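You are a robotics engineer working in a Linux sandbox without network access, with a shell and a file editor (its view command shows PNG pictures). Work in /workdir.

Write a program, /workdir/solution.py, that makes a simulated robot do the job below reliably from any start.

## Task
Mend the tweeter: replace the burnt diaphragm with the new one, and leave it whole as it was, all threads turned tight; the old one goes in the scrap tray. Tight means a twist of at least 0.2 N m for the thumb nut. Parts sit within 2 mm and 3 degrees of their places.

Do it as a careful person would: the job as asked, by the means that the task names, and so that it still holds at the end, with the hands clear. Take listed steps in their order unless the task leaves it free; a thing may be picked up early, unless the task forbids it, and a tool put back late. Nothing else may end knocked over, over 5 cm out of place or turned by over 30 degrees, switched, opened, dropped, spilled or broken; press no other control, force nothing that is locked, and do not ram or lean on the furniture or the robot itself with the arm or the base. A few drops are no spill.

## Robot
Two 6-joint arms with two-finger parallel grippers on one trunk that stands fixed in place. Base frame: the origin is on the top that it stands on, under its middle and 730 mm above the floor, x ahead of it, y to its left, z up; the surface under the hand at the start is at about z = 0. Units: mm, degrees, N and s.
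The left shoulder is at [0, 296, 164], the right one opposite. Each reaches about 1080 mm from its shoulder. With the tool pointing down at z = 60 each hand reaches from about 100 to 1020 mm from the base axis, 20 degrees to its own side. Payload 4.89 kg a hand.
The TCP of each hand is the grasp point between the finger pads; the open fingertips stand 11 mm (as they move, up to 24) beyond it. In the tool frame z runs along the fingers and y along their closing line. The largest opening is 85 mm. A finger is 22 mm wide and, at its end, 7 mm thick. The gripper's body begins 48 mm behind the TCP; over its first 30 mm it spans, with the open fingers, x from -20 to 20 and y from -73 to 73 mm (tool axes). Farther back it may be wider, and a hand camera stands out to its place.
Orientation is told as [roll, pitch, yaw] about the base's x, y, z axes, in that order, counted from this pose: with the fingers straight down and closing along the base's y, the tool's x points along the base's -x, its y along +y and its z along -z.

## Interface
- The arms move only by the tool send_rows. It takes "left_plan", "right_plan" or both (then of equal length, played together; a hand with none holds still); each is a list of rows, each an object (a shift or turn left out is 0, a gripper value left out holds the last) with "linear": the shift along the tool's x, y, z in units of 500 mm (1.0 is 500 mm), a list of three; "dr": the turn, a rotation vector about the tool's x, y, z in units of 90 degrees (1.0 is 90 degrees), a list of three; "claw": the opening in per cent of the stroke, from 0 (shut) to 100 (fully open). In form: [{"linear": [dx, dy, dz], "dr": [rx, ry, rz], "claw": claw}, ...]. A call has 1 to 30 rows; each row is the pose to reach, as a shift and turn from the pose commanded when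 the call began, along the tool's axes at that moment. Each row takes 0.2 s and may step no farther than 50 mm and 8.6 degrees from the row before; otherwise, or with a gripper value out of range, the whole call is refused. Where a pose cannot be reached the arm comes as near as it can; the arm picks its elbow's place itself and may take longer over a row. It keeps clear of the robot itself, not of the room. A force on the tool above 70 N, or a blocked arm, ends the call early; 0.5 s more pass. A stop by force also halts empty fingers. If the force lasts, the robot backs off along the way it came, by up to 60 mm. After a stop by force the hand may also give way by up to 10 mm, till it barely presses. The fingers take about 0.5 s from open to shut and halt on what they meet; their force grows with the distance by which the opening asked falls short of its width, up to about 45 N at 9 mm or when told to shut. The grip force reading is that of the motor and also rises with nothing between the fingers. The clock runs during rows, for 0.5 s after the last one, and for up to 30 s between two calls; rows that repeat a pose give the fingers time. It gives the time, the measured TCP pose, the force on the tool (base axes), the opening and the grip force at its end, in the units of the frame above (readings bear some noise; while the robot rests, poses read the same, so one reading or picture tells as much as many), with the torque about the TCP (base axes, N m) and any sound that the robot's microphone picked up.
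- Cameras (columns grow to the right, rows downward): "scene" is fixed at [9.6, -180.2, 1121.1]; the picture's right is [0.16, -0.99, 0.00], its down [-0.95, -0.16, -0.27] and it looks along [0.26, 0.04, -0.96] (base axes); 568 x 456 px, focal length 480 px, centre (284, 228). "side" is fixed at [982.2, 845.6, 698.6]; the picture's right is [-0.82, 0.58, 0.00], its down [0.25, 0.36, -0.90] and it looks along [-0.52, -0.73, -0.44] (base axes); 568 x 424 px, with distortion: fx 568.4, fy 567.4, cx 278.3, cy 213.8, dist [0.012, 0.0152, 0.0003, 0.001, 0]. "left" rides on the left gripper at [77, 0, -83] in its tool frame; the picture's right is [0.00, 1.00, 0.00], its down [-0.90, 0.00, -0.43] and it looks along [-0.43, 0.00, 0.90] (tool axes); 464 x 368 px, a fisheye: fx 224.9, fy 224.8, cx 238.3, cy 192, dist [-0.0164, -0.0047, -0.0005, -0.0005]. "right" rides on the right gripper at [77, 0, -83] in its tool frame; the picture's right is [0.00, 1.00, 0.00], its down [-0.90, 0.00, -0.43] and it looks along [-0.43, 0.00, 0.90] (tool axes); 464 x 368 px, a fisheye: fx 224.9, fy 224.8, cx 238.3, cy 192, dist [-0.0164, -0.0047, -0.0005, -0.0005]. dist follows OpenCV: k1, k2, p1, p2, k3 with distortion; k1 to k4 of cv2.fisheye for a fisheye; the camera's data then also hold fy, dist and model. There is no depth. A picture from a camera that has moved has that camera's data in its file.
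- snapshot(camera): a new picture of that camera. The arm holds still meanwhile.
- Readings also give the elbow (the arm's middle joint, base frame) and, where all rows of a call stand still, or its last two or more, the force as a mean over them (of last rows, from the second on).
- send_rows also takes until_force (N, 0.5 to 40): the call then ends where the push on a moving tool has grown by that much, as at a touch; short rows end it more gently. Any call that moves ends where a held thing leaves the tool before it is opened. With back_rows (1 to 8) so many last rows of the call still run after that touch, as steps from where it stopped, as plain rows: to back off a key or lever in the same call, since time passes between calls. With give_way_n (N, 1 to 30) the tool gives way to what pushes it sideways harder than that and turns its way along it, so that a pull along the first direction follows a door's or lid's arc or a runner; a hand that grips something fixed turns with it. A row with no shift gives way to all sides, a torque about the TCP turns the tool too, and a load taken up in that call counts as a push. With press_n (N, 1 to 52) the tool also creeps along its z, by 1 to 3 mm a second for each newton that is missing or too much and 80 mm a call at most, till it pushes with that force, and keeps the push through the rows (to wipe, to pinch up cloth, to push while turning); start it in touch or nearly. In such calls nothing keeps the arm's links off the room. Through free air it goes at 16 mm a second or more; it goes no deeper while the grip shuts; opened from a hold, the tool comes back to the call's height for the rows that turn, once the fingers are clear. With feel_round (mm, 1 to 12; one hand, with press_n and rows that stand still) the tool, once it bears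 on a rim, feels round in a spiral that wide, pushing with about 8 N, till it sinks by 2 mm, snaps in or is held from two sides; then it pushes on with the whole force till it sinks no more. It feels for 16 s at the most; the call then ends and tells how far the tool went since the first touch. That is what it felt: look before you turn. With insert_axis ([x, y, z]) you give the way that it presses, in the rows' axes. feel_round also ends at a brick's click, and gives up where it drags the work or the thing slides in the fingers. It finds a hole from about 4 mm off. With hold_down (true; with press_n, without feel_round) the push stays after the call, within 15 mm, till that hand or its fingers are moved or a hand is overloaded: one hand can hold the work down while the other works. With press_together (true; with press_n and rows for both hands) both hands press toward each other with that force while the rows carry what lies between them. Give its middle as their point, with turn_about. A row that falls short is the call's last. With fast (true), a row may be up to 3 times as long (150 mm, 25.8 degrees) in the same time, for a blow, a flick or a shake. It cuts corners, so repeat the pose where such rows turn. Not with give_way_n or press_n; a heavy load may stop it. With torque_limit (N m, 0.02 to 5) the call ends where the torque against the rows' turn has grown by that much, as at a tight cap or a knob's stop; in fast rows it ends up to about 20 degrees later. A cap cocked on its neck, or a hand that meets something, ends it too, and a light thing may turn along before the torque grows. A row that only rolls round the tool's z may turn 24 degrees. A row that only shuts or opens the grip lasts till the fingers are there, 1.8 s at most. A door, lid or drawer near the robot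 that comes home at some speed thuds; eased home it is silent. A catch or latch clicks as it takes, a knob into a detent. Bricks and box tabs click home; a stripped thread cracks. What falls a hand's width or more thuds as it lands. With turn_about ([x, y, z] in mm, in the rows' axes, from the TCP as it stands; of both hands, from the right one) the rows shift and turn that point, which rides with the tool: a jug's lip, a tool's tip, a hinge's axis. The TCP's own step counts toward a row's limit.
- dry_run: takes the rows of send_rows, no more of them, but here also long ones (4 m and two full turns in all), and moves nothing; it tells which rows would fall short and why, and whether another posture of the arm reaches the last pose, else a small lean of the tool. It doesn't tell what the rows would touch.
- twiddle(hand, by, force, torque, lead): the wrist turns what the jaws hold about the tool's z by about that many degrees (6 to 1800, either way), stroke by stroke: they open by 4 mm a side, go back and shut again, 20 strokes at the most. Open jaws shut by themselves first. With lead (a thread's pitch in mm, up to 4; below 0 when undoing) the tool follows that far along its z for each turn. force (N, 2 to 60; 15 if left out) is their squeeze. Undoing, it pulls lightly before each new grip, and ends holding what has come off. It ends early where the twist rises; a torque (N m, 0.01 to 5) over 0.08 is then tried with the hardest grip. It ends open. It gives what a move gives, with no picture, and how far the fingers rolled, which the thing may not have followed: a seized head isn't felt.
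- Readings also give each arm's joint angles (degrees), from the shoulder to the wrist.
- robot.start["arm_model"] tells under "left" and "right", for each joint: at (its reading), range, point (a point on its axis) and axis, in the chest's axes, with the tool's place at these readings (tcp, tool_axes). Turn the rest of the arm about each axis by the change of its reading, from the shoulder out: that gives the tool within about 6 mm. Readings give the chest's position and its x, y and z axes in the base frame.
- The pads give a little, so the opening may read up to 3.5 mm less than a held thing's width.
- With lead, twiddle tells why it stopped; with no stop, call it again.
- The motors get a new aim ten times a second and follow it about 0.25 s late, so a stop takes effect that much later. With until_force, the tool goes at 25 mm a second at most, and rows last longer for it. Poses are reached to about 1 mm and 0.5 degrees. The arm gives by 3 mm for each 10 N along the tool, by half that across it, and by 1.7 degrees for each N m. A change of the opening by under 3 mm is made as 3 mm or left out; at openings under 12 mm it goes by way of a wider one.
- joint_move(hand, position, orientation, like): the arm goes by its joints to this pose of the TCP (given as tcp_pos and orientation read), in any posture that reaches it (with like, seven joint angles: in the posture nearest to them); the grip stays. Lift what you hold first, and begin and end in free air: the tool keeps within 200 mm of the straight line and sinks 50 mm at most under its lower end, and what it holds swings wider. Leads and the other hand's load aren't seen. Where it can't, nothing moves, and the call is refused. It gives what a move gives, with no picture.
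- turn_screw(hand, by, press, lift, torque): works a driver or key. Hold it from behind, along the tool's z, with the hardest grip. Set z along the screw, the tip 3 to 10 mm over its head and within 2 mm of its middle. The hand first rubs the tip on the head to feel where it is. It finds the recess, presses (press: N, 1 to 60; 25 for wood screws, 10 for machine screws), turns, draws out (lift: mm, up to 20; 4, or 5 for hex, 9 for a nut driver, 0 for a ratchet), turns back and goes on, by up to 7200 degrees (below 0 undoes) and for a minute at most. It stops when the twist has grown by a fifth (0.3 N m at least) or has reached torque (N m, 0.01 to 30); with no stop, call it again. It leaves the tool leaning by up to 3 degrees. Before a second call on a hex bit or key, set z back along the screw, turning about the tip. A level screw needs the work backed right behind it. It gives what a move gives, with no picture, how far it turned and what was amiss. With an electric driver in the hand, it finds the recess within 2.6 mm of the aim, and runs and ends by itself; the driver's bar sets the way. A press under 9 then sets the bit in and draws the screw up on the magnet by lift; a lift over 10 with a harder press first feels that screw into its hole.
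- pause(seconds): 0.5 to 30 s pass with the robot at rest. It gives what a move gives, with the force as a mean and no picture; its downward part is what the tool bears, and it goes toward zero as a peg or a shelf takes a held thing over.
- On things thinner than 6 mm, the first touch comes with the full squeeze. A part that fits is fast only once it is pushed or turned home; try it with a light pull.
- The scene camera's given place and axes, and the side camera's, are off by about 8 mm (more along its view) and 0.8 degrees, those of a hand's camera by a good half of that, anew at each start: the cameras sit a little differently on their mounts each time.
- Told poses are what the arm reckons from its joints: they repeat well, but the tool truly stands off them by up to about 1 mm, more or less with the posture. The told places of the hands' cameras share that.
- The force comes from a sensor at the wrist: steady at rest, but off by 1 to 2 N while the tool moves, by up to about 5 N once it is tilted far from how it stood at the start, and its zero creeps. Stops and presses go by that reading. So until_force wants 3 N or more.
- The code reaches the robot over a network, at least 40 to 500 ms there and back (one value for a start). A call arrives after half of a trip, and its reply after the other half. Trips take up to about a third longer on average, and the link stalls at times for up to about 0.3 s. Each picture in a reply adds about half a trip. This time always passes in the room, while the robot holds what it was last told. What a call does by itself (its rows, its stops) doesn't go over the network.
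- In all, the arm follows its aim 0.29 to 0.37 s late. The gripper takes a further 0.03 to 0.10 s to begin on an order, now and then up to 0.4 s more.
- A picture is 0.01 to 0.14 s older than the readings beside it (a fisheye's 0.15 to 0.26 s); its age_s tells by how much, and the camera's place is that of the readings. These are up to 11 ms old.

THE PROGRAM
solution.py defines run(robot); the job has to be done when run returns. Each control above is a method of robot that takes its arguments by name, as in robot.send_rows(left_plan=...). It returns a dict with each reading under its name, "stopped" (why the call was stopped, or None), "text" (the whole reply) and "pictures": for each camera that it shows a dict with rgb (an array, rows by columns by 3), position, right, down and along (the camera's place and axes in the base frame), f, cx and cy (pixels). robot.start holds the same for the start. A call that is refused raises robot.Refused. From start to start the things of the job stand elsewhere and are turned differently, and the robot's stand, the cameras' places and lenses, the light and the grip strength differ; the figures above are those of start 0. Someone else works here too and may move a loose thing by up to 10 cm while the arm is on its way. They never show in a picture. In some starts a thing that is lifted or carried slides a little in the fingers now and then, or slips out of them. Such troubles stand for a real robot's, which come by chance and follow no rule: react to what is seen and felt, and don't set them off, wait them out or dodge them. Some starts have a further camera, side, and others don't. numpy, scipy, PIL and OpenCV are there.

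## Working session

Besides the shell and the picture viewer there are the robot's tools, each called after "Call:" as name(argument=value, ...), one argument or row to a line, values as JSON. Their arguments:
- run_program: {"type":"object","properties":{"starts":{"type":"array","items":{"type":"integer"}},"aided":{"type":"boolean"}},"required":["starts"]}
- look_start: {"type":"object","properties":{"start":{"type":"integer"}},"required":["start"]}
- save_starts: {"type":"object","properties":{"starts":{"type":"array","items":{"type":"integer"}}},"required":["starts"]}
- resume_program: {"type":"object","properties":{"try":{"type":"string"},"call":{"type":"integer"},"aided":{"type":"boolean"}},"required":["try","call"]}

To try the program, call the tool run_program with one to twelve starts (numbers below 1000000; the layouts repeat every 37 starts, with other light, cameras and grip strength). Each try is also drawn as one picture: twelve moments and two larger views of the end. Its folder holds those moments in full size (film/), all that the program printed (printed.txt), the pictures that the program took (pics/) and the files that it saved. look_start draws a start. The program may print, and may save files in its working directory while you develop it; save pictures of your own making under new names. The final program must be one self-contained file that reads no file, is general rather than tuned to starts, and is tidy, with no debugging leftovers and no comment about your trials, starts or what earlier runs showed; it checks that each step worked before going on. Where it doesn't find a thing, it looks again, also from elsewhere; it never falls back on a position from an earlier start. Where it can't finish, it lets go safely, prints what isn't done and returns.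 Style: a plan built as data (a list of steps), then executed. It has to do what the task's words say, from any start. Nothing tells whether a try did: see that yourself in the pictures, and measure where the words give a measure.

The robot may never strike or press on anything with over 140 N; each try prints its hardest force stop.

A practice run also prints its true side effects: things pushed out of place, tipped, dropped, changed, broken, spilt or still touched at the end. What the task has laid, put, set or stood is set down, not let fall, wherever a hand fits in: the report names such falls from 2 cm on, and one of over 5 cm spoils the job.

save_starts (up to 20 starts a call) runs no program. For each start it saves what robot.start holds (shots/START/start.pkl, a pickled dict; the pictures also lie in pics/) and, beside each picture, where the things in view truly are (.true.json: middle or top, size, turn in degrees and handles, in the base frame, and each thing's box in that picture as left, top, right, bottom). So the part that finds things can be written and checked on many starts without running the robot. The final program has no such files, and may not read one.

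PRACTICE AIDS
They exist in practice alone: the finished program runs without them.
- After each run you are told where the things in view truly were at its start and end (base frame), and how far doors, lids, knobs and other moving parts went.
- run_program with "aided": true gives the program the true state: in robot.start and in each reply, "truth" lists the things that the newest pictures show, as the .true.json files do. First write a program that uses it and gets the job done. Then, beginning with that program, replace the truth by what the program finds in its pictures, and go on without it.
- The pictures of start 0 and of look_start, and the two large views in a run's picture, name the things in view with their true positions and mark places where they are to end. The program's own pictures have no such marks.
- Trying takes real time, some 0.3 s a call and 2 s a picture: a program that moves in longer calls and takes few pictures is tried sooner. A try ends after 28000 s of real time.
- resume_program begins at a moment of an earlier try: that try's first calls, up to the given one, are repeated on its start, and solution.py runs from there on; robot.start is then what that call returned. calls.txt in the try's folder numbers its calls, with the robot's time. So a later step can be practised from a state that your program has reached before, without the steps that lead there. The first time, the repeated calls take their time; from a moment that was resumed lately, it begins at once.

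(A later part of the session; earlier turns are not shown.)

```bash
cd /workdir && cat -n src/main.py | sed -n 360,760p; cat dev/trailer.py; cat dev/build.sh; cat dev/lg.sh; cat dev/sum.py; cat dev/off.py
```

```text
   360	        """Go to a pose at or above the travel height."""
   361	        if self.aim[2] < TRAVEL_HEIGHT - 25:
   362	            self.rise(TRAVEL_HEIGHT)
   363	        self.move(goal)
   364	
   365	    def lower(self, z, step, force):
   366	        """Go straight down to z, or till it touches; returns whether it touched."""
   367	        return bool(self.follow(self.line(self.altered(z), step), until_force=force))
   368	
   369	    def settle(self, goal, point=(0, 0, 0), within=0.3):
   370	        """Stop at the goal's height with a point of the tool over the goal.
   371	
   372	        The arm follows its aim in coarse steps, so each new approach ends a little differently.
   373	        """
   374	        start = goal.copy()
   375	        start[:2] -= (tool_axes(goal) @ point)[:2]
   376	        for turn in range(0, 700, 137):
   377	            self.follow([start + np.r_[2.5 * heading(turn), 3, 0, 0, 0], start])
   378	            missed = self.place_of(point)[:2] - goal[:2]
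   379	            if np.hypot(*missed) < within and abs(self.yaw - goal[5]) < 0.35:
   380	                return
   381	            self.aim[:2] += 0.4 * missed
   382	            self.aim[5] += 0.4 * (self.yaw - goal[5])
   383	
   384	    def roll(self, yaw, z, **options):
   385	        """Turn the wrist alone to a yaw while going to height z; returns whether it was stopped."""
   386	        turn, sink = self.aim[5] - yaw, self.aim[2] - z
   387	        shares = np.linspace(0, 1, int(abs(turn) / 23.5) + 2)[1:]
   388	        rows = [{"linear": [0, 0, sink * share / 500], "dr": [0, 0, turn * share / 90]} for share in shares]
   389	        return bool(self.send(rows, self.altered(z, yaw), **options))
   390	
   391	    def ease(self):
   392	        """Take the push off the hand, so that it doesn't spring down when it lets go."""
   393	        if self.push > 3:
   394	            self.move(self.altered(self.aim[2] + (self.push - 2) * ARM_GIVE))
   395	
   396	    def grip(self, width):
   397	        self.send([{"claw": 100 * min(width / STROKE, 1)}], self.aim)
   398	
   399	    def rest(self):
   400	        self.read(self.robot.pause(seconds=0.5))
   401	
   402	    def reachable(self, path):
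   403	        """For each pose of a path, whether the arm gets there with its camera clear of the mast."""
   404	        text = self.robot.dry_run(**{f"{self.side}_plan": self.rows(path)})["text"]
   405	        listed = re.search(r"fall short: rows? ([\d, ]+)", text)
   406	        short = [int(row) for row in re.findall(r"\d+", listed[1])] if listed else []
   407	        return [row not in short and distance(goal[:2], CAMERA_ARM * heading(goal[5])) > MAST_ROOM
   408	                for row, goal in enumerate(path, 1)]
   409	
   410	    def free_yaws(self, xy, z):
   411	        """The widest range of yaws through which the wrist can turn at a place."""
   412	        middle = self.senses[0] * self.joints[0]
   413	        yaws = middle + np.linspace(*self.wrist_range, 29)[1:-1]
   414	        runs = [[]]
   415	        for yaw, free in zip(yaws, self.reachable([pose(xy, z, yaw) for yaw in yaws])):
   416	            runs[-1].append(yaw) if free else runs.append([])
   417	        widest = max(runs, key=len)
   418	        if len(widest) < 3:
   419	            raise Trouble("the wrist has no room to turn")
   420	        return widest[0] + 4, widest[-1] - 4
   421	
   422	
   423	# ---------------------------------------------------------------- the job
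   424	
   425	
   426	@dataclass(eq=False)
   427	class Thing:
   428	    """Something to be found, with where it was last seen."""
   429	
   430	    name: str
   431	    look: object
   432	    base: float = 0.0  # height of its underside
   433	    xy: np.ndarray = None
   434	
   435	
   436	@dataclass(eq=False)
   437	class Part(Thing):
   438	    """A part of the tweeter. Heights are those of its underside."""
   439	
   440	    seat: float = 0.0  # its height when in place
   441	    entry: float = 0.0  # its height where it meets the tweeter if it misses its seat
   442	    tall: float = 0.0
   443	    radius: float = 0.0
   444	    width: float = 0.0  # where the fingers take it
   445	    hold: float = 0.0  # of the TCP over its underside
   446	    room: float = 0.0  # radius of the free bench that it and the fingers need
   447	    stud: int = None  # which stud, for a nut
   448	    fitted: bool = True
   449	
   450	
   451	NUT = Part("nut", NUT_HEAD, seat=79, entry=89, tall=34, radius=13, width=26, hold=44, room=45)
   452	COVER = Part("cover", BULLSEYE, seat=48, entry=64, tall=49, radius=60, width=46, hold=57, room=72)
   453	RING = Part("ring", YELLOW_RING, seat=60, entry=63.5, tall=14, radius=29, width=58, hold=22, room=62)
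   454	DIAPHRAGM = Part("diaphragm", BLUE_FLANGE, seat=48, entry=51, tall=23, radius=29, width=58, hold=25, room=62)
   455	
   456	# What shows the direction of the studs or holes: the heights of round edges, and radii within and without.
   457	NUT_MARKS = ((113,), (11.4, 13))
   458	STUD_MARKS = ((55, 65, 75, 85), (2, 5))
   459	STUD_TIP_MARKS = ((79, 82), (2.5, 5))
   460	HOLE_MARKS = ((31,), (2.5, 5))
   461	
   462	# Poses of the TCP from which the cover's bullseye calibrates the camera: offset, height, yaw.
   463	CALIBRATION_POSES = [((77, 0), 250, 0), ((50, 70), 180, 0), ((77, -50), 180, 0), ((77, 0), 150, 0),
   464	                     ((0, 0), 150, -30), ((0, 0), 150, -110), ((0, 0), 150, 50), ((0, 0), 150, 120),
   465	                     ((0, 0), 250, 60)]
   466	
   467	
   468	class Job:
   469	    """What is known of the bench, and the steps of the repair."""
   470	
   471	    def __init__(self, robot):
   472	        self.robot = robot
   473	        self.hand = Hand(robot, "right")
   474	        self.mount, self.gains = np.zeros(6), np.ones(3)
   475	        self.beside = np.array([CAMERA_ARM, 0.0])  # from the camera to the TCP at yaw 0
   476	        self.bench = grid(BENCH_MIDDLE, BENCH_REACH, 4)
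   477	        self.free = np.zeros(self.bench.shape[:2], bool)
   478	
   479	        self.nuts = [replace(NUT, name=f"nut {stud + 1}", stud=stud) for stud in range(3)]
   480	        self.cover, self.ring = replace(COVER), replace(RING)
   481	        self.burnt = replace(DIAPHRAGM, name="burnt diaphragm", look=BURNT_DISC)
   482	        self.new = replace(DIAPHRAGM, name="new diaphragm", base=TRAY_FLOOR, fitted=False)
   483	        self.parts = {part.name: part for part in (*self.nuts, self.cover, self.ring, self.burnt, self.new)}
   484	        for part in self.parts.values():
   485	            if part.fitted:
   486	                part.base = part.seat
   487	        self.tweeter = Thing("tweeter", BARE_PLATE)
   488	        self.tray = Thing("scrap tray", RedTray)
   489	
   490	        self.studs = None  # direction of the first stud
   491	        self.holes = None  # direction of the held cover's holes, from the hand's yaw
   492	        self.held = None
   493	        self.underside = np.zeros(3)  # middle of the held part's underside, in tool axes
   494	
   495	    # Finding things
   496	
   497	    def snapshot(self):
   498	        picture = self.robot.snapshot(camera="right")["pictures"]["right"]
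   499	        return View(picture, self.mount, self.gains)
   500	
   501	    def look_at(self, xy, z=TRAVEL_HEIGHT):
   502	        """A picture from straight above."""
   503	        self.hand.travel(pose(xy + self.beside, z, 0))
   504	        return self.snapshot()
   505	
   506	    def taken(self, thing):
   507	        """Discs (middle, radius) that other things fill, so that this one can't stand there."""
   508	        if thing not in self.parts.values() or thing.fitted or self.tweeter.xy is None:
   509	            return []
   510	        return [(self.tweeter.xy, MAGNET_RADIUS)] + [
   511	            (other.xy, other.radius) for other in self.parts.values()
   512	            if other not in (thing, self.held) and not other.fitted and other.xy is not None]
   513	
   514	    def candidates(self, thing):
   515	        """Places where a thing seems to be, from one high vantage point after another."""
   516	        for point in VANTAGE_POINTS:
   517	            view = self.look_at(np.array(point), SURVEY_HEIGHT)
   518	            yield thing.look.find(view, BENCH_MIDDLE, BENCH_REACH, thing.base, self.taken(thing))
   519	
   520	    def locate(self, thing):
   521	        """Measure a thing from straight above, searching the bench if need be; returns that view."""
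   522	        for guess in chain([thing.xy], self.candidates(thing)):
   523	            for _ in range(3):
   524	                if guess is None:
   525	                    break
   526	                view = self.look_at(guess)
   527	                found = thing.look.find(view, guess, 50, thing.base, self.taken(thing))
   528	                if found is not None and distance(found, guess) < 6:
   529	                    thing.xy = found
   530	                    return view
   531	                guess = found
   532	        raise Trouble(f"the {thing.name} can't be found")
   533	
   534	    def locate_tweeter(self):
   535	        """Measure where the tweeter stands and how its studs are turned; returns the view."""
   536	        top = self.cover if self.cover.fitted else self.tweeter
   537	        top.xy = self.tweeter.xy
   538	        view = self.locate(top)
   539	        self.tweeter.xy = top.xy
   540	        nuts_on = sum(nut.fitted for nut in self.nuts)
   541	        if nuts_on:
   542	            marks, doubt = NUT_MARKS, 0 if nuts_on == 3 else 1
   543	        else:
   544	            marks, doubt = (STUD_TIP_MARKS, 1) if self.cover.fitted else (STUD_MARKS, 0)
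   545	        turned = wrap(threefold([view], top.xy, *marks) - self.studs, 120)
   546	        if abs(turned) > doubt:
   547	            self.studs += turned
   548	        for part in self.parts.values():
   549	            if part.fitted:
   550	                part.xy = self.seat_of(part)
   551	        return view
   552	
   553	    def seat_of(self, part):
   554	        if part in self.nuts:
   555	            return self.tweeter.xy + STUD_CIRCLE * heading(self.studs + 120 * part.stud)
   556	        return self.tweeter.xy
   557	
   558	    def free_spot(self, part):
   559	        """The nearest spot of the bench with room for a part and for the hand."""
   560	        free = self.free.copy()
   561	        for other in self.parts.values():
   562	            if other is not part and not other.fitted and other.xy is not None:
   563	                free &= distance(self.bench, other.xy) > other.radius
   564	        free[[0, -1]] = free[:, [0, -1]] = False
   565	        room = 4 * cv2.distanceTransform(np.uint8(free), cv2.DIST_L2, 5)
   566	        camera = self.bench - self.beside
   567	        spots = self.bench[(room > part.room)
   568	                           & (distance(self.bench, self.tweeter.xy) > MAGNET_RADIUS + BODY_RADIUS)
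   569	                           & (distance(camera, self.tweeter.xy) > MAGNET_RADIUS + CAMERA_RADIUS)
   570	                           & (distance(camera, 0) > 2 * MAST_ROOM)
   571	                           & (distance(self.bench, self.hand.foot) > 280)]
   572	        if not len(spots):
   573	            raise Trouble(f"there is no room for the {part.name}")
   574	        return spots[distance(spots, self.tweeter.xy).argmin()]
   575	
   576	    def clear_spot(self, part):
   577	        """A spot for a part that is seen to be free just now."""
   578	        for _ in range(ATTEMPTS):
   579	            spot = self.free_spot(part)
   580	            clear = mat(cv2.blur(self.look_at(spot).colours(self.bench, 0), (2, 2))) > 0.3
   581	            needed = distance(self.bench, spot) < part.radius + 8
   582	            if clear[needed].mean() > 0.97:
   583	                return spot
   584	            self.free &= clear | ~needed
   585	        raise Trouble(f"there is no free spot for the {part.name}")
   586	
   587	    # Handling parts
   588	
   589	    def holds(self, part):
   590	        return abs(self.hand.width - part.width) < 3.5
   591	
   592	    def squeeze(self, part):
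   593	        self.hand.grip(part.width - SQUEEZE)
   594	        if not self.holds(part):
   595	            raise Trouble(f"the fingers don't have the {part.name}")
   596	
   597	    def loosen_grip(self, part):
   598	        self.hand.grip(part.width + (9 if part in self.nuts else 12))
   599	
   600	    def reach_for(self, part, yaw):
   601	        """Put the open fingers round a part."""
   602	        hand = self.hand
   603	        hand.grip(part.width + 13)
   604	        hand.travel(pose(part.xy, TRAVEL_HEIGHT, yaw))
   605	        above = pose(part.xy, part.base + part.tall + FINGERTIP + 6, yaw)
   606	        hand.move(above)
   607	        hand.settle(above, within=0.5)
   608	        if not (part.fitted and part in self.nuts):
   609	            if part.look.find(self.snapshot(), part.xy, 3, part.base) is None:
   610	                pass
   611	        if hand.lower(part.base + part.hold, 3, 5):
   612	            raise Trouble(f"a finger met something at the {part.name}")
   613	
   614	    def grasp(self, part, yaw):
   615	        self.reach_for(part, yaw)
   616	        self.squeeze(part)
   617	        self.held = part
   618	        self.underside = self.hand.point_at([*part.xy, part.base])
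   619	        self.underside[1] = 0  # the fingers centre it
   620	
   621	    def carried_height(self):
   622	        """How high the held part's underside is."""
   623	        return self.hand.place_of(self.underside)[2]
   624	
   625	    def lift(self, part):
   626	        self.hand.rise(self.hand.z + 18, step=4)
   627	        part.fitted, part.base = False, 0.0
   628	        self.hand.rise(TRAVEL_HEIGHT, step=25)
   629	        self.check_held()
   630	
   631	    def check_held(self):
   632	        if not self.holds(self.held):
   633	            raise Trouble(f"the {self.held.name} slipped out of the fingers")
   634	
   635	    def release(self, part, base):
   636	        self.hand.ease()
   637	        part.xy, part.base = self.hand.place_of(self.underside)[:2], base
   638	        self.loosen_grip(part)
   639	        self.held = None
   640	        self.hand.rise(base + part.tall + FINGERTIP + 6, step=8)
   641	
   642	    def between_studs(self):
   643	        """A yaw at which the fingers pass between the studs."""
   644	        for yaw in sorted(wrap(self.studs, 60) + np.array([-60, 0, 60]), key=abs):
   645	            if all(self.hand.reachable([pose(self.tweeter.xy, z, yaw) for z in (TRAVEL_HEIGHT, 70)])):
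   646	                return yaw
   647	        raise Trouble("the hand can't reach into the tweeter")
   648	
   649	    def take(self, part):
   650	        """Get a part into the hand, from the tweeter or from wherever it lies."""
   651	        if not part.fitted:
   652	            view = self.locate(part)
   653	            self.grasp(part, 0)
   654	            if part is self.cover:
   655	                self.holes = threefold([view], part.xy, *HOLE_MARKS) - self.hand.yaw
   656	        elif part in self.nuts:
   657	            self.unscrew(part)
   658	        else:
   659	            self.locate_tweeter()
   660	            self.grasp(part, self.between_studs())
   661	        self.lift(part)
   662	
   663	    def set_down(self, part, xy, base):
   664	        hand = self.hand
   665	        hand.travel(pose(xy, TRAVEL_HEIGHT, 0))
   666	        resting = base + self.underside[2]
   667	        hand.move(hand.altered(resting + 50), step=25)
   668	        touched = hand.lower(resting + 8, 5, 4) or hand.lower(resting - 6, 1.2, 3)
   669	        self.check_held()
   670	        if not touched or hand.z > resting + 10:
   671	            raise Trouble(f"the {part.name} doesn't stand where it should")
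   672	        self.release(part, base)
   673	
   674	    def insert(self, part, yaw, depth):
   675	        """Lower the held part till it has sunk to the given height, feeling round for the way in."""
   676	        hand, xy, hold = self.hand, self.seat_of(part), self.underside[2]
   677	        hand.travel(pose(xy, TRAVEL_HEIGHT, yaw))
   678	        hover = part.entry + 8 + hold
   679	        if hand.lower(hover + 3, 5, 4):
   680	            self.check_held()
   681	            raise Trouble(f"the {part.name} met something on its way in")
   682	        offsets = grid(0, 2.5, 0.1)
   683	        chance = np.exp(-distance(offsets, 0) ** 2)  # that the way in lies at each offset
   684	        for _ in range(POKES):
   685	            likeliest = offsets.reshape(-1, 2)[gaussian_filter(chance, 3).argmax()]
   686	            hand.settle(pose(xy + likeliest, hover, yaw), self.underside)
   687	            hand.lower(depth - 3 + hold, 1, 3)
   688	            if self.carried_height() < (part.entry + depth) / 2:
   689	                hand.lower(depth - 3 + hold, 0.7, 3)
   690	            self.check_held()
   691	            if abs(self.carried_height() - depth) < 1.4:
   692	                return
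   693	            if not depth < self.carried_height() < part.entry + 1.8:
   694	                break
   695	            chance *= 1 - 0.9 * np.exp(-(distance(xy + offsets, hand.place_of(self.underside)[:2]) / 0.6) ** 4)
   696	            hover = part.entry + 3 + hold
   697	            hand.rise(hover, step=3)
   698	        raise Trouble(f"the {part.name} doesn't go in")
   699	
   700	    # Turning nuts
   701	
   702	    def on_thread(self, unloaded):
   703	        """Whether the gripped nut resists a light pull."""
   704	        hand = self.hand
   705	        z = hand.aim[2]
   706	        hand.move(hand.altered(z + 2.5))
   707	        pulled = unloaded - hand.push > 2
   708	        if pulled:
   709	            hand.move(hand.altered(z))
   710	        return pulled
   711	
   712	    def unscrew(self, nut):
   713	        hand = self.hand
   714	        self.locate_tweeter()
   715	        hand.grip(nut.width + 13)
   716	        hand.travel(pose(nut.xy, TRAVEL_HEIGHT, 0))
   717	        first, last = hand.free_yaws(nut.xy, nut.seat + nut.hold)
   718	        self.reach_for(nut, first)
   719	        hand.rest()
   720	        unloaded, start, turns = hand.push, hand.aim[2], 0.0
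   721	        while turns < THREAD_TURNS + 4:
   722	            self.squeeze(nut)
   723	            turns += (last - first) / 360
   724	            z = start + THREAD_PITCH * min(turns, THREAD_TURNS + 0.5)
   725	            hand.roll(last, z)
   726	            if turns > THREAD_TURNS and not self.on_thread(unloaded):
   727	                self.held, self.underside = nut, np.array([0, 0, nut.hold])
   728	                return
   729	            self.loosen_grip(nut)
   730	            hand.roll(first, z)
   731	        raise Trouble(f"{nut.name} doesn't come off")
   732	
   733	    def screw_on(self, nut):
   734	        hand = self.hand
   735	        hand.travel(pose(self.seat_of(nut), TRAVEL_HEIGHT, 0))
   736	        last, first = hand.free_yaws(self.seat_of(nut), nut.seat + nut.hold)
   737	        unloaded = hand.push
   738	        self.insert(nut, np.clip(0, min(last + 60, first), first), nut.seat + THREAD_TURNS * THREAD_PITCH)
   739	        start, turns = hand.aim[2], 0.0
   740	        while turns < THREAD_TURNS + 3:
   741	            begun = hand.yaw
   742	            z = start - THREAD_PITCH * min(turns + (begun - last) / 360, THREAD_TURNS)
   743	            snug = hand.roll(last, z, torque_limit=SNUG_TWIST)
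   744	            turns += (begun - hand.yaw) / 360
   745	            if not nut.fitted:
   746	                self.on_thread(unloaded)
   747	            self.loosen_grip(nut)
   748	            self.held, nut.fitted, nut.base = None, True, nut.seat
   749	            hand.roll(first, hand.aim[2])
   750	            if snug:
   751	                break
   752	            self.squeeze(nut)
   753	        if abs(turns - THREAD_TURNS) > 1.5:
   754	            raise Trouble(f"{nut.name} didn't run down its thread")
   755	        self.twist_tight(nut, last)
   756	
   757	    def twist_tight(self, nut, last):
   758	        """With the open fingers round a nut, turn it in small steps till it resists enough."""
   759	        hand = self.hand
   760	        hand.rest()


# ================================================================ development logging
import pickle as _pk, time as _time, functools as _ft, traceback as _tb
np.set_printoptions(precision=2, suppress=True, linewidth=250)
_f = open('log.txt', 'w'); _S = dict(call=0, t=0.0, t0=_time.time(), stack=[], job=None, step='', last=None); _meta = []
def _log(*a):
    print('%4d %6.1f %5.0f' % (_S['call'], _S['t'], _time.time() - _S['t0']), '  ' * len(_S['stack']), *a, file=_f, flush=True)
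def _fmt(x):
    if isinstance(x, Thing): return x.name
    if isinstance(x, (float, np.floating)): return '%.2f' % x
    if isinstance(x, View): return 'view'
    if isinstance(x, (list, tuple)): return '[' + ' '.join(_fmt(y) for y in x[:6]) + ']'
    return str(x)
def _state():
    l = _S['last']
    return 'A%s ' % np.round(_S['job'].hand.aim - _S['job'].hand.now, 1)[[0, 1, 2, 5]] + 'P%s O%s F%s T%s w%.1f gf%.0f' % (l['right_tcp_pos'], l['right_orientation'], l.get('right_mean force', l['right_ft_force']), l['right_wrist_torque'], l['right_grip_width'], l['right_finger_force'])
class _Spy:
    def __init__(s, r): s.r = r; s.start = r.start; s.Refused = r.Refused
    def __getattr__(s, n):
        def call(**kw):
            _S['call'] += 1
            try: rep = getattr(s.r, n)(**kw)
            except s.Refused as e:
                _log('REFUSED', n, e); raise
            if 'right_tcp_pos' in rep:
                _S['last'] = rep; _S['t'] = rep['time']
                known = ('left_', 'right_', 'chest', 'time', 'right joints', 'left joints')
                extra = [l for l in rep['text'].split('\n') if not l.startswith(known)]
                if extra: _log('  !', ' | '.join(extra)[:300])
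            if n == 'dry_run' and 'every row' not in rep['text']: _log('  dry', rep['text'][:200])
            if n == 'snapshot':
                j = _S['job']; pic = {k: v for k, v in rep['pictures']['right'].items() if k != 'rgb'}
                _meta.append(dict(call=_S['call'], step=_S['step'], stack=list(_S['stack']), pic=pic, truth=rep.get('truth'), mount=j.mount, gains=j.gains, pos=j.hand.now[:3], axes=tool_axes(j.hand.now), now=j.hand.now, aim=j.hand.aim, beside=j.beside, free=np.packbits(j.free), yaw=j.hand.yaw, held=j.held and j.held.name, underside=j.underside, middle=j.tweeter.xy, studs=j.studs, fitted=[p.name for p in j.parts.values() if p.fitted], places={p.name: p.xy for p in j.parts.values()}))
                _pk.dump(_meta, open('meta.pk', 'wb'))
                if rep.get('truth'):
                    _log('  truth', ' '.join('%s%s/%d/%d' % (t['name'].split()[-1][:5] if 'burnt' not in t['name'] else 'burnt', [int(v) for v in t['centre']], t['yaw'], t['tilt']) for t in rep['truth'] if 'centre' in t and 'yaw' in t and not any(w in t['name'] for w in ('leaflet', 'tray'))).replace(', ', ','))
            return rep
        return call
def _watch(cls, name, enter=False, state=False):
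    fn = getattr(cls, name)
    @_ft.wraps(fn)
    def w(self, *a, **kw):
        head = name + '(' + ', '.join(_fmt(x) for x in a) + ')'
        if enter: _log(head); _S['stack'].append(head)
        try: r = fn(self, *a, **kw)
        except Trouble as e:
            _log('TROUBLE in', name, e, _state()); raise
        finally:
            if enter: _S['stack'].pop()
        if state: _log(head, '->', _fmt(r), _state())
        return r
    setattr(cls, name, w)
for _n in ('settle', 'lower', 'roll', 'grip', 'rest', 'free_yaws'): _watch(Hand, _n, state=True)
for _n in ('locate', 'locate_tweeter', 'reach_for', 'set_down', 'insert', 'twist_tight', 'clear_spot', 'unscrew', 'screw_on', 'let_go'): _watch(Job, _n, enter=True)
for _n in ('on_thread', 'free_spot', 'between_studs', 'lift'): _watch(Job, _n, state=True)
_find = Round.find
def _find2(self, view, around, reach, base, taken=()):
    r = _find(self, view, around, reach, base, taken)
    pts = grid(around, np.add(reach, self.bands[-1][0]), 1); m = self.match(view, pts, base); m[(abs(pts - around) > reach).any(-1)] = 0
    _log('  find', self.cue.__name__, self.bands[0][0], 'base', base, 'score %.2f' % m.max(), r, None if r is None else r - around)
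    _meta[-1].setdefault('finds', []).append((self.cue.__name__, base, np.array(around), r, float(m.max())))
    return r
Round.find = _find2
def _fn(name):
    fn = globals()[name]
    def w(*a):
        r = fn(*a); _log('  ' + name, _fmt(r)); return r
    globals()[name] = w
for _n in ('threefold', 'fit_mount', 'white_balance'): _fn(_n)
_grasp = Job.grasp
def _grasp2(self, part, yaw):
    _grasp(self, part, yaw); _log('underside', self.underside)
Job.grasp = _grasp2
_lift = Job.lift
def _lift2(self, part):
    _lift(self, part)
Job.lift = _lift2
_NAMES = {'cover': 'back cover', 'ring': 'clamp ring', 'burnt diaphragm': 'burnt diaphragm', 'new diaphragm': 'diaphragm'}
def _truth(job, part):
    job.look_at(part.xy, 330)
    ts = [t for t in _meta[-1]['truth'] or [] if t['name'] == _NAMES.get(part.name, 'thumb nut')]
    ts = [t for t in ts if all(distance(t['centre'][:2], n.xy) > 4 for n in job.nuts if n is not part)]
    return min(ts, key=lambda t: distance(t['centre'][:2], part.xy)) if ts else None
def _after_drop(job):
    part = _S['was']; _S['stack'].append('dropped ' + part.name)
    try:
        t = _truth(job, part); _log('DROPPED', part.name, 'at', part.xy, t)
        if t:
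            xy = np.array(t['centre'][:2]); job.look_at(xy); job.hand.move(pose(xy, 150, 0)); job.snapshot()
    except Trouble: pass
    _S['stack'].pop()
_attempt = attempt
def attempt(job, action, *parts):
    _S['job'] = job; _S['step'] = action.__name__ + ''.join(' ' + p.name for p in parts)
    _log('=====', _S['step'], 'middle', job.tweeter.xy, 'studs', job.studs)
    r = _attempt(job, action, *parts)
    if r is not None: _log('FAILED', r)
    if action is Job.let_go and _S.get('was') is not None: _after_drop(job)
    _S['was'] = job.held if job.held is not None and not job.holds(job.held) else None
    return r
_run = run
def run(robot):
    _S['last'] = robot.start
    try: _run(_Spy(robot))
    except Exception:
        _log(_tb.format_exc()); raise
    _log('END')
#!/bin/sh
cd /workdir; cat src/main.py dev/trailer.py "$@" > solution.py; python3 -c "import ast;ast.parse(open('solution.py').read())"
#!/bin/sh
# usage: lg.sh run from to  (line numbers)
sed -n "$2,$3p" runs/$1/log.txt | grep -v "truth" | sed 's/  */ /g; s/; the commanded pose now.*//; s/(right hand): the force on the tool changed by as much as was asked/touch/; s/, /,/g; s/-> None //; s/^ *[0-9]* \([0-9]*\)\.[0-9] [0-9]*/\1/' | cut -c1-170
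import sys,glob,re
for r in sorted(glob.glob('runs/%s_*'%sys.argv[1])):
    if len(sys.argv)>2 and not any(r.endswith('start'+a) for a in sys.argv[2:]): continue
    L=open(r+'/log.txt').read().split('\n'); step=''; pokes={}; ev=[]; tw=[]; most=None
    for n,l in enumerate(L,1):
        m=re.search(r'===== (.*?) middle',l)
        if m: step=m[1]
        if 'settle(' in l and step.startswith('refit') and l.count('[')>6 and re.search(r'settle\(\[[^\]]*\], \[',l): pokes[step[6:]]=pokes.get(step[6:],0)+1
        if 'FAILED' in l or 'DROPPED' in l or 'REFUSED' in l or 'Traceback' in l or ('  !' in l and 'as much as was asked' not in l and 'torque grew' not in l and 'twist' not in l):
            ev.append('   L%d t%s [%s] %s'%(n,l.split()[1],step,re.sub(r'\s+',' ',l[18:])[:230]))
    print(r[5:],'pokes',' '.join('%s:%d'%(k.replace(' ','')[:4],v) for k,v in pokes.items()), L[-2][:20]); 
    for e in ev[:int(__import__('os').environ.get('N',8))]: print(e)
import sys,glob,pickle; sys.path.insert(0,'/workdir/src')
from main import *
import main as M
np.set_printoptions(precision=2,suppress=True,linewidth=220)
def load(r,n): return pickle.load(open(f'{r}/{n}.pkl','rb'))
def tr(d,name): return [t for t in d['truth'] if t['name']==name]
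def score(look,view,around,reach,base):
    pts=grid(around,np.add(reach,look.bands[-1][0]),1); m=look.match(view,pts,base); m[(abs(pts-around)>reach).any(-1)]=0
    return m,pts
def meta(r):
    ms=pickle.load(open(r+'/meta.pk','rb'))
    fs=[f for f in sorted(glob.glob(r+'/pics/*_right.png'),key=lambda f:int(f.split('/')[-1].split('_')[0])) if not f.endswith('/000_right.png')]
    for m,f in zip(ms,fs): m['run']=r; m['file']=f
    return ms
def rgb(m): return cv2.imread(m['file'])[:,:,::-1]
def view(m,mount=None): return View(dict(m['pic'],rgb=rgb(m)),m['mount'] if mount is None else mount,m['gains'])
def mont(ims,cols,out='v/m1.png',labels=None,scale=1):
    o=[]
    for i,im in enumerate(ims):
        im=np.clip(im,0,255).astype(np.uint8)
        if im.ndim==2: im=np.dstack([im]*3)
        im=np.ascontiguousarray(im[:,:,::-1])
        if scale!=1: im=cv2.resize(im,None,fx=scale,fy=scale,interpolation=cv2.INTER_CUBIC)
        if labels: cv2.putText(im,str(labels[i]),(3,13),0,0.42,(0,255,255),1)
        o.append(im)
    H=max(i.shape[0] for i in o);W=max(i.shape[1] for i in o)
    o=[cv2.copyMakeBorder(i,0,H-i.shape[0],0,W-i.shape[1],0) for i in o]
    while len(o)%cols: o.append(np.zeros_like(o[0]))
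    cv2.imwrite(out,np.vstack([np.hstack(o[i:i+cols]) for i in range(0,len(o),cols)]))
def gam(im,g=0.6): return 255*(np.clip(im,0,255)/255)**g
```

```bash
cd /workdir && cat -n src/main.py | sed -n 757,920p; ls runs | tail -20
```

```text
   757	    def twist_tight(self, nut, last):
   758	        """With the open fingers round a nut, turn it in small steps till it resists enough."""
   759	        hand = self.hand
   760	        hand.rest()
   761	        slack, most = hand.twist, 0.0
   762	        self.squeeze(nut)
   763	        for _ in range(30):
   764	            hand.roll(hand.aim[5] - 2, hand.aim[2])
   765	            most = max(most, hand.twist - slack)
   766	            if most > AIMED_TWIST or hand.yaw < last + 2:
   767	                break
   768	        self.loosen_grip(nut)
   769	        hand.rise(TRAVEL_HEIGHT, step=15)
   770	        if most < TIGHT_TWIST:
   771	            raise Trouble(f"{nut.name} isn't tight")
   772	
   773	    # The steps
   774	
   775	    def swing_left_arm_aside(self):
   776	        left = Hand(self.robot, "left")
   777	        left.rise(SURVEY_HEIGHT + 10)
   778	        out = left.aim[:2] - left.foot
   779	        turn = left.senses[0] * (-110 - left.joints[0])
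   780	        begun = np.degrees(np.arctan2(out[1], out[0]))
   781	        left.follow([pose(left.foot + np.interp(share, (0, 1), (np.hypot(*out), 480))
   782	                          * heading(begun + turn * share), left.aim[2], left.aim[5] + turn * share)
   783	                     for share in np.linspace(0, 1, int(abs(turn) / 4) + 2)[1:]])
   784	        if distance(left.now[:2], BENCH_MIDDLE) < 600:
   785	            raise Trouble("the left arm is still in the way")
   786	
   787	    def survey(self):
   788	        """Map the free bench, and note where the tweeter, the new diaphragm and the tray are."""
   789	        self.hand.rise(SURVEY_HEIGHT)
   790	        self.gains = np.ones(3)
   791	        self.gains = white_balance(self.look_at(BENCH_MIDDLE, SURVEY_HEIGHT))
   792	        for point in VANTAGE_POINTS[:2]:
   793	            view = self.look_at(np.array(point), SURVEY_HEIGHT)
   794	            self.free |= mat(cv2.blur(view.colours(self.bench, 0), (2, 2))) > 0.5
   795	            for thing in (self.cover, self.new, self.tray):
   796	                found = thing.look.find(view, BENCH_MIDDLE, BENCH_REACH, thing.base)
   797	                thing.xy = thing.xy if found is None else found
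   798	        self.locate(self.cover)
   799	
   800	    def calibrate(self):
   801	        """Find how the camera sits on the hand, from many views of the cover's bullseye."""
   802	        cover, z = self.cover, self.cover.seat + BULLSEYE.height
   803	        self.locate(cover)
   804	        views, sightings = [], []
   805	        for offset, height, yaw in CALIBRATION_POSES:
   806	            goal = pose(cover.xy + offset, height, yaw)
   807	            if self.hand.reachable([goal])[0]:
   808	                self.hand.move(goal)
   809	                view = self.snapshot()
   810	                found = BULLSEYE.find(view, cover.xy, 25, cover.seat)
   811	                if found is not None:
   812	                    views.append(view)
   813	                    sightings.append(view.pixel(found, z))
   814	        if len(views) < 5:
   815	            raise Trouble("the cover was seen too seldom")
   816	        self.mount, self.tweeter.xy = fit_mount(views, sightings, cover.xy, z)
   817	        self.studs = threefold(views, self.tweeter.xy, *NUT_MARKS)
   818	        eye = self.look_at(self.tweeter.xy).eye
   819	        self.beside = self.hand.now[:2] - eye[:2]
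   820	
   821	    def remove(self, part):
   822	        spot = self.clear_spot(part)
   823	        self.take(part)
   824	        self.set_down(part, spot, 0)
   825	        self.locate(part)
   826	
   827	    def scrap(self, part):
   828	        self.take(part)
   829	        self.locate(self.tray)
   830	        self.set_down(part, self.tray.xy, TRAY_FLOOR)
   831	        self.locate(part)
   832	        self.locate(self.tray)
   833	
   834	    def refit(self, part):
   835	        self.locate_tweeter()
   836	        self.take(part)
   837	        if part is not self.cover:  # which would block the view
   838	            self.locate_tweeter()
   839	        if part in self.nuts:
   840	            return self.screw_on(part)
   841	        yaw = wrap(self.studs - self.holes, 120) if part is self.cover else self.between_studs()
   842	        self.insert(part, yaw, part.seat)
   843	        self.release(part, part.seat)
   844	        part.fitted = True
   845	        part.look.find(self.locate_tweeter(), self.tweeter.xy, 3, part.seat)
   846	
   847	    def check_tight(self, nut):
   848	        self.locate_tweeter()
   849	        self.hand.grip(nut.width + 13)
   850	        self.hand.travel(pose(nut.xy, TRAVEL_HEIGHT, 0))
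   851	        last, first = self.hand.free_yaws(nut.xy, nut.seat + nut.hold)
   852	        self.reach_for(nut, np.clip(30, min(last + 60, first), first))
   853	        self.twist_tight(nut, last)
   854	
   855	    def withdraw(self):
   856	        self.hand.rise(SURVEY_HEIGHT)
   857	        self.hand.grip(STROKE)
   858	
   859	    def let_go(self):
   860	        """After trouble: put down what is held, and get the hand clear."""
   861	        part, hand = self.held, self.hand
   862	        if part is not None and self.holds(part):
   863	            self.lift(part)
   864	            self.set_down(part, self.free_spot(part), 0)
   865	        elif part is not None:
   866	            part.xy, part.base, part.fitted = hand.now[:2], 0.0, False
   867	        self.held = None
   868	        hand.grip(hand.width + 12)
   869	        hand.rise(TRAVEL_HEIGHT, step=10)
   870	
   871	
   872	NUT_NAMES = ["nut 1", "nut 2", "nut 3"]
   873	
   874	# Each step: what it is, the method that does it, and the part that it is done to.
   875	PLAN = [
   876	    ("swing the left arm aside", Job.swing_left_arm_aside, None),
   877	    ("survey the bench", Job.survey, None),
   878	    ("calibrate the camera", Job.calibrate, None),
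   879	    *[(f"take off {name}", Job.remove, name) for name in NUT_NAMES],
   880	    ("take off the cover", Job.remove, "cover"),
   881	    ("take out the ring", Job.remove, "ring"),
   882	    ("put the burnt diaphragm in the scrap tray", Job.scrap, "burnt diaphragm"),
   883	    ("fit the new diaphragm", Job.refit, "new diaphragm"),
   884	    ("put the ring back", Job.refit, "ring"),
   885	    ("put the cover back", Job.refit, "cover"),
   886	    *[(f"screw on {name}", Job.refit, name) for name in NUT_NAMES],
   887	    *[(f"check that {name} is tight", Job.check_tight, name) for name in NUT_NAMES],
   888	    ("take the hand away", Job.withdraw, None),
   889	]
   890	
   891	
   892	def attempt(job, action, *parts):
   893	    """Do one action; returns what went wrong, or None."""
   894	    try:
   895	        action(job, *parts)
   896	    except (Trouble, job.robot.Refused) as trouble:
   897	        return trouble
   898	    return None
   899	
   900	
   901	def run(robot):
   902	    job = Job(robot)
   903	    for index, (_, action, name) in enumerate(PLAN):
   904	        parts = [job.parts[name]] if name else []
   905	        for _ in range(ATTEMPTS):
   906	            trouble = attempt(job, action, *parts)
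   907	            if trouble is None:
   908	                break
   909	            attempt(job, Job.let_go)
   910	        else:
   911	            print(f"Stopped: {trouble}.")
   912	            print("Not done: " + "; ".join(title for title, _, _ in PLAN[index:]) + ".")
   913	            return
016_start1022
016_start1026
016_start1030
016_start1031
016_start1035
016_start999
017_start0
018_start0
019_start1000
019_start1003
019_start1006
019_start1008
019_start1011
019_start1016
019_start1022
019_start1026
019_start1030
019_start1031
019_start1035
019_start999
```

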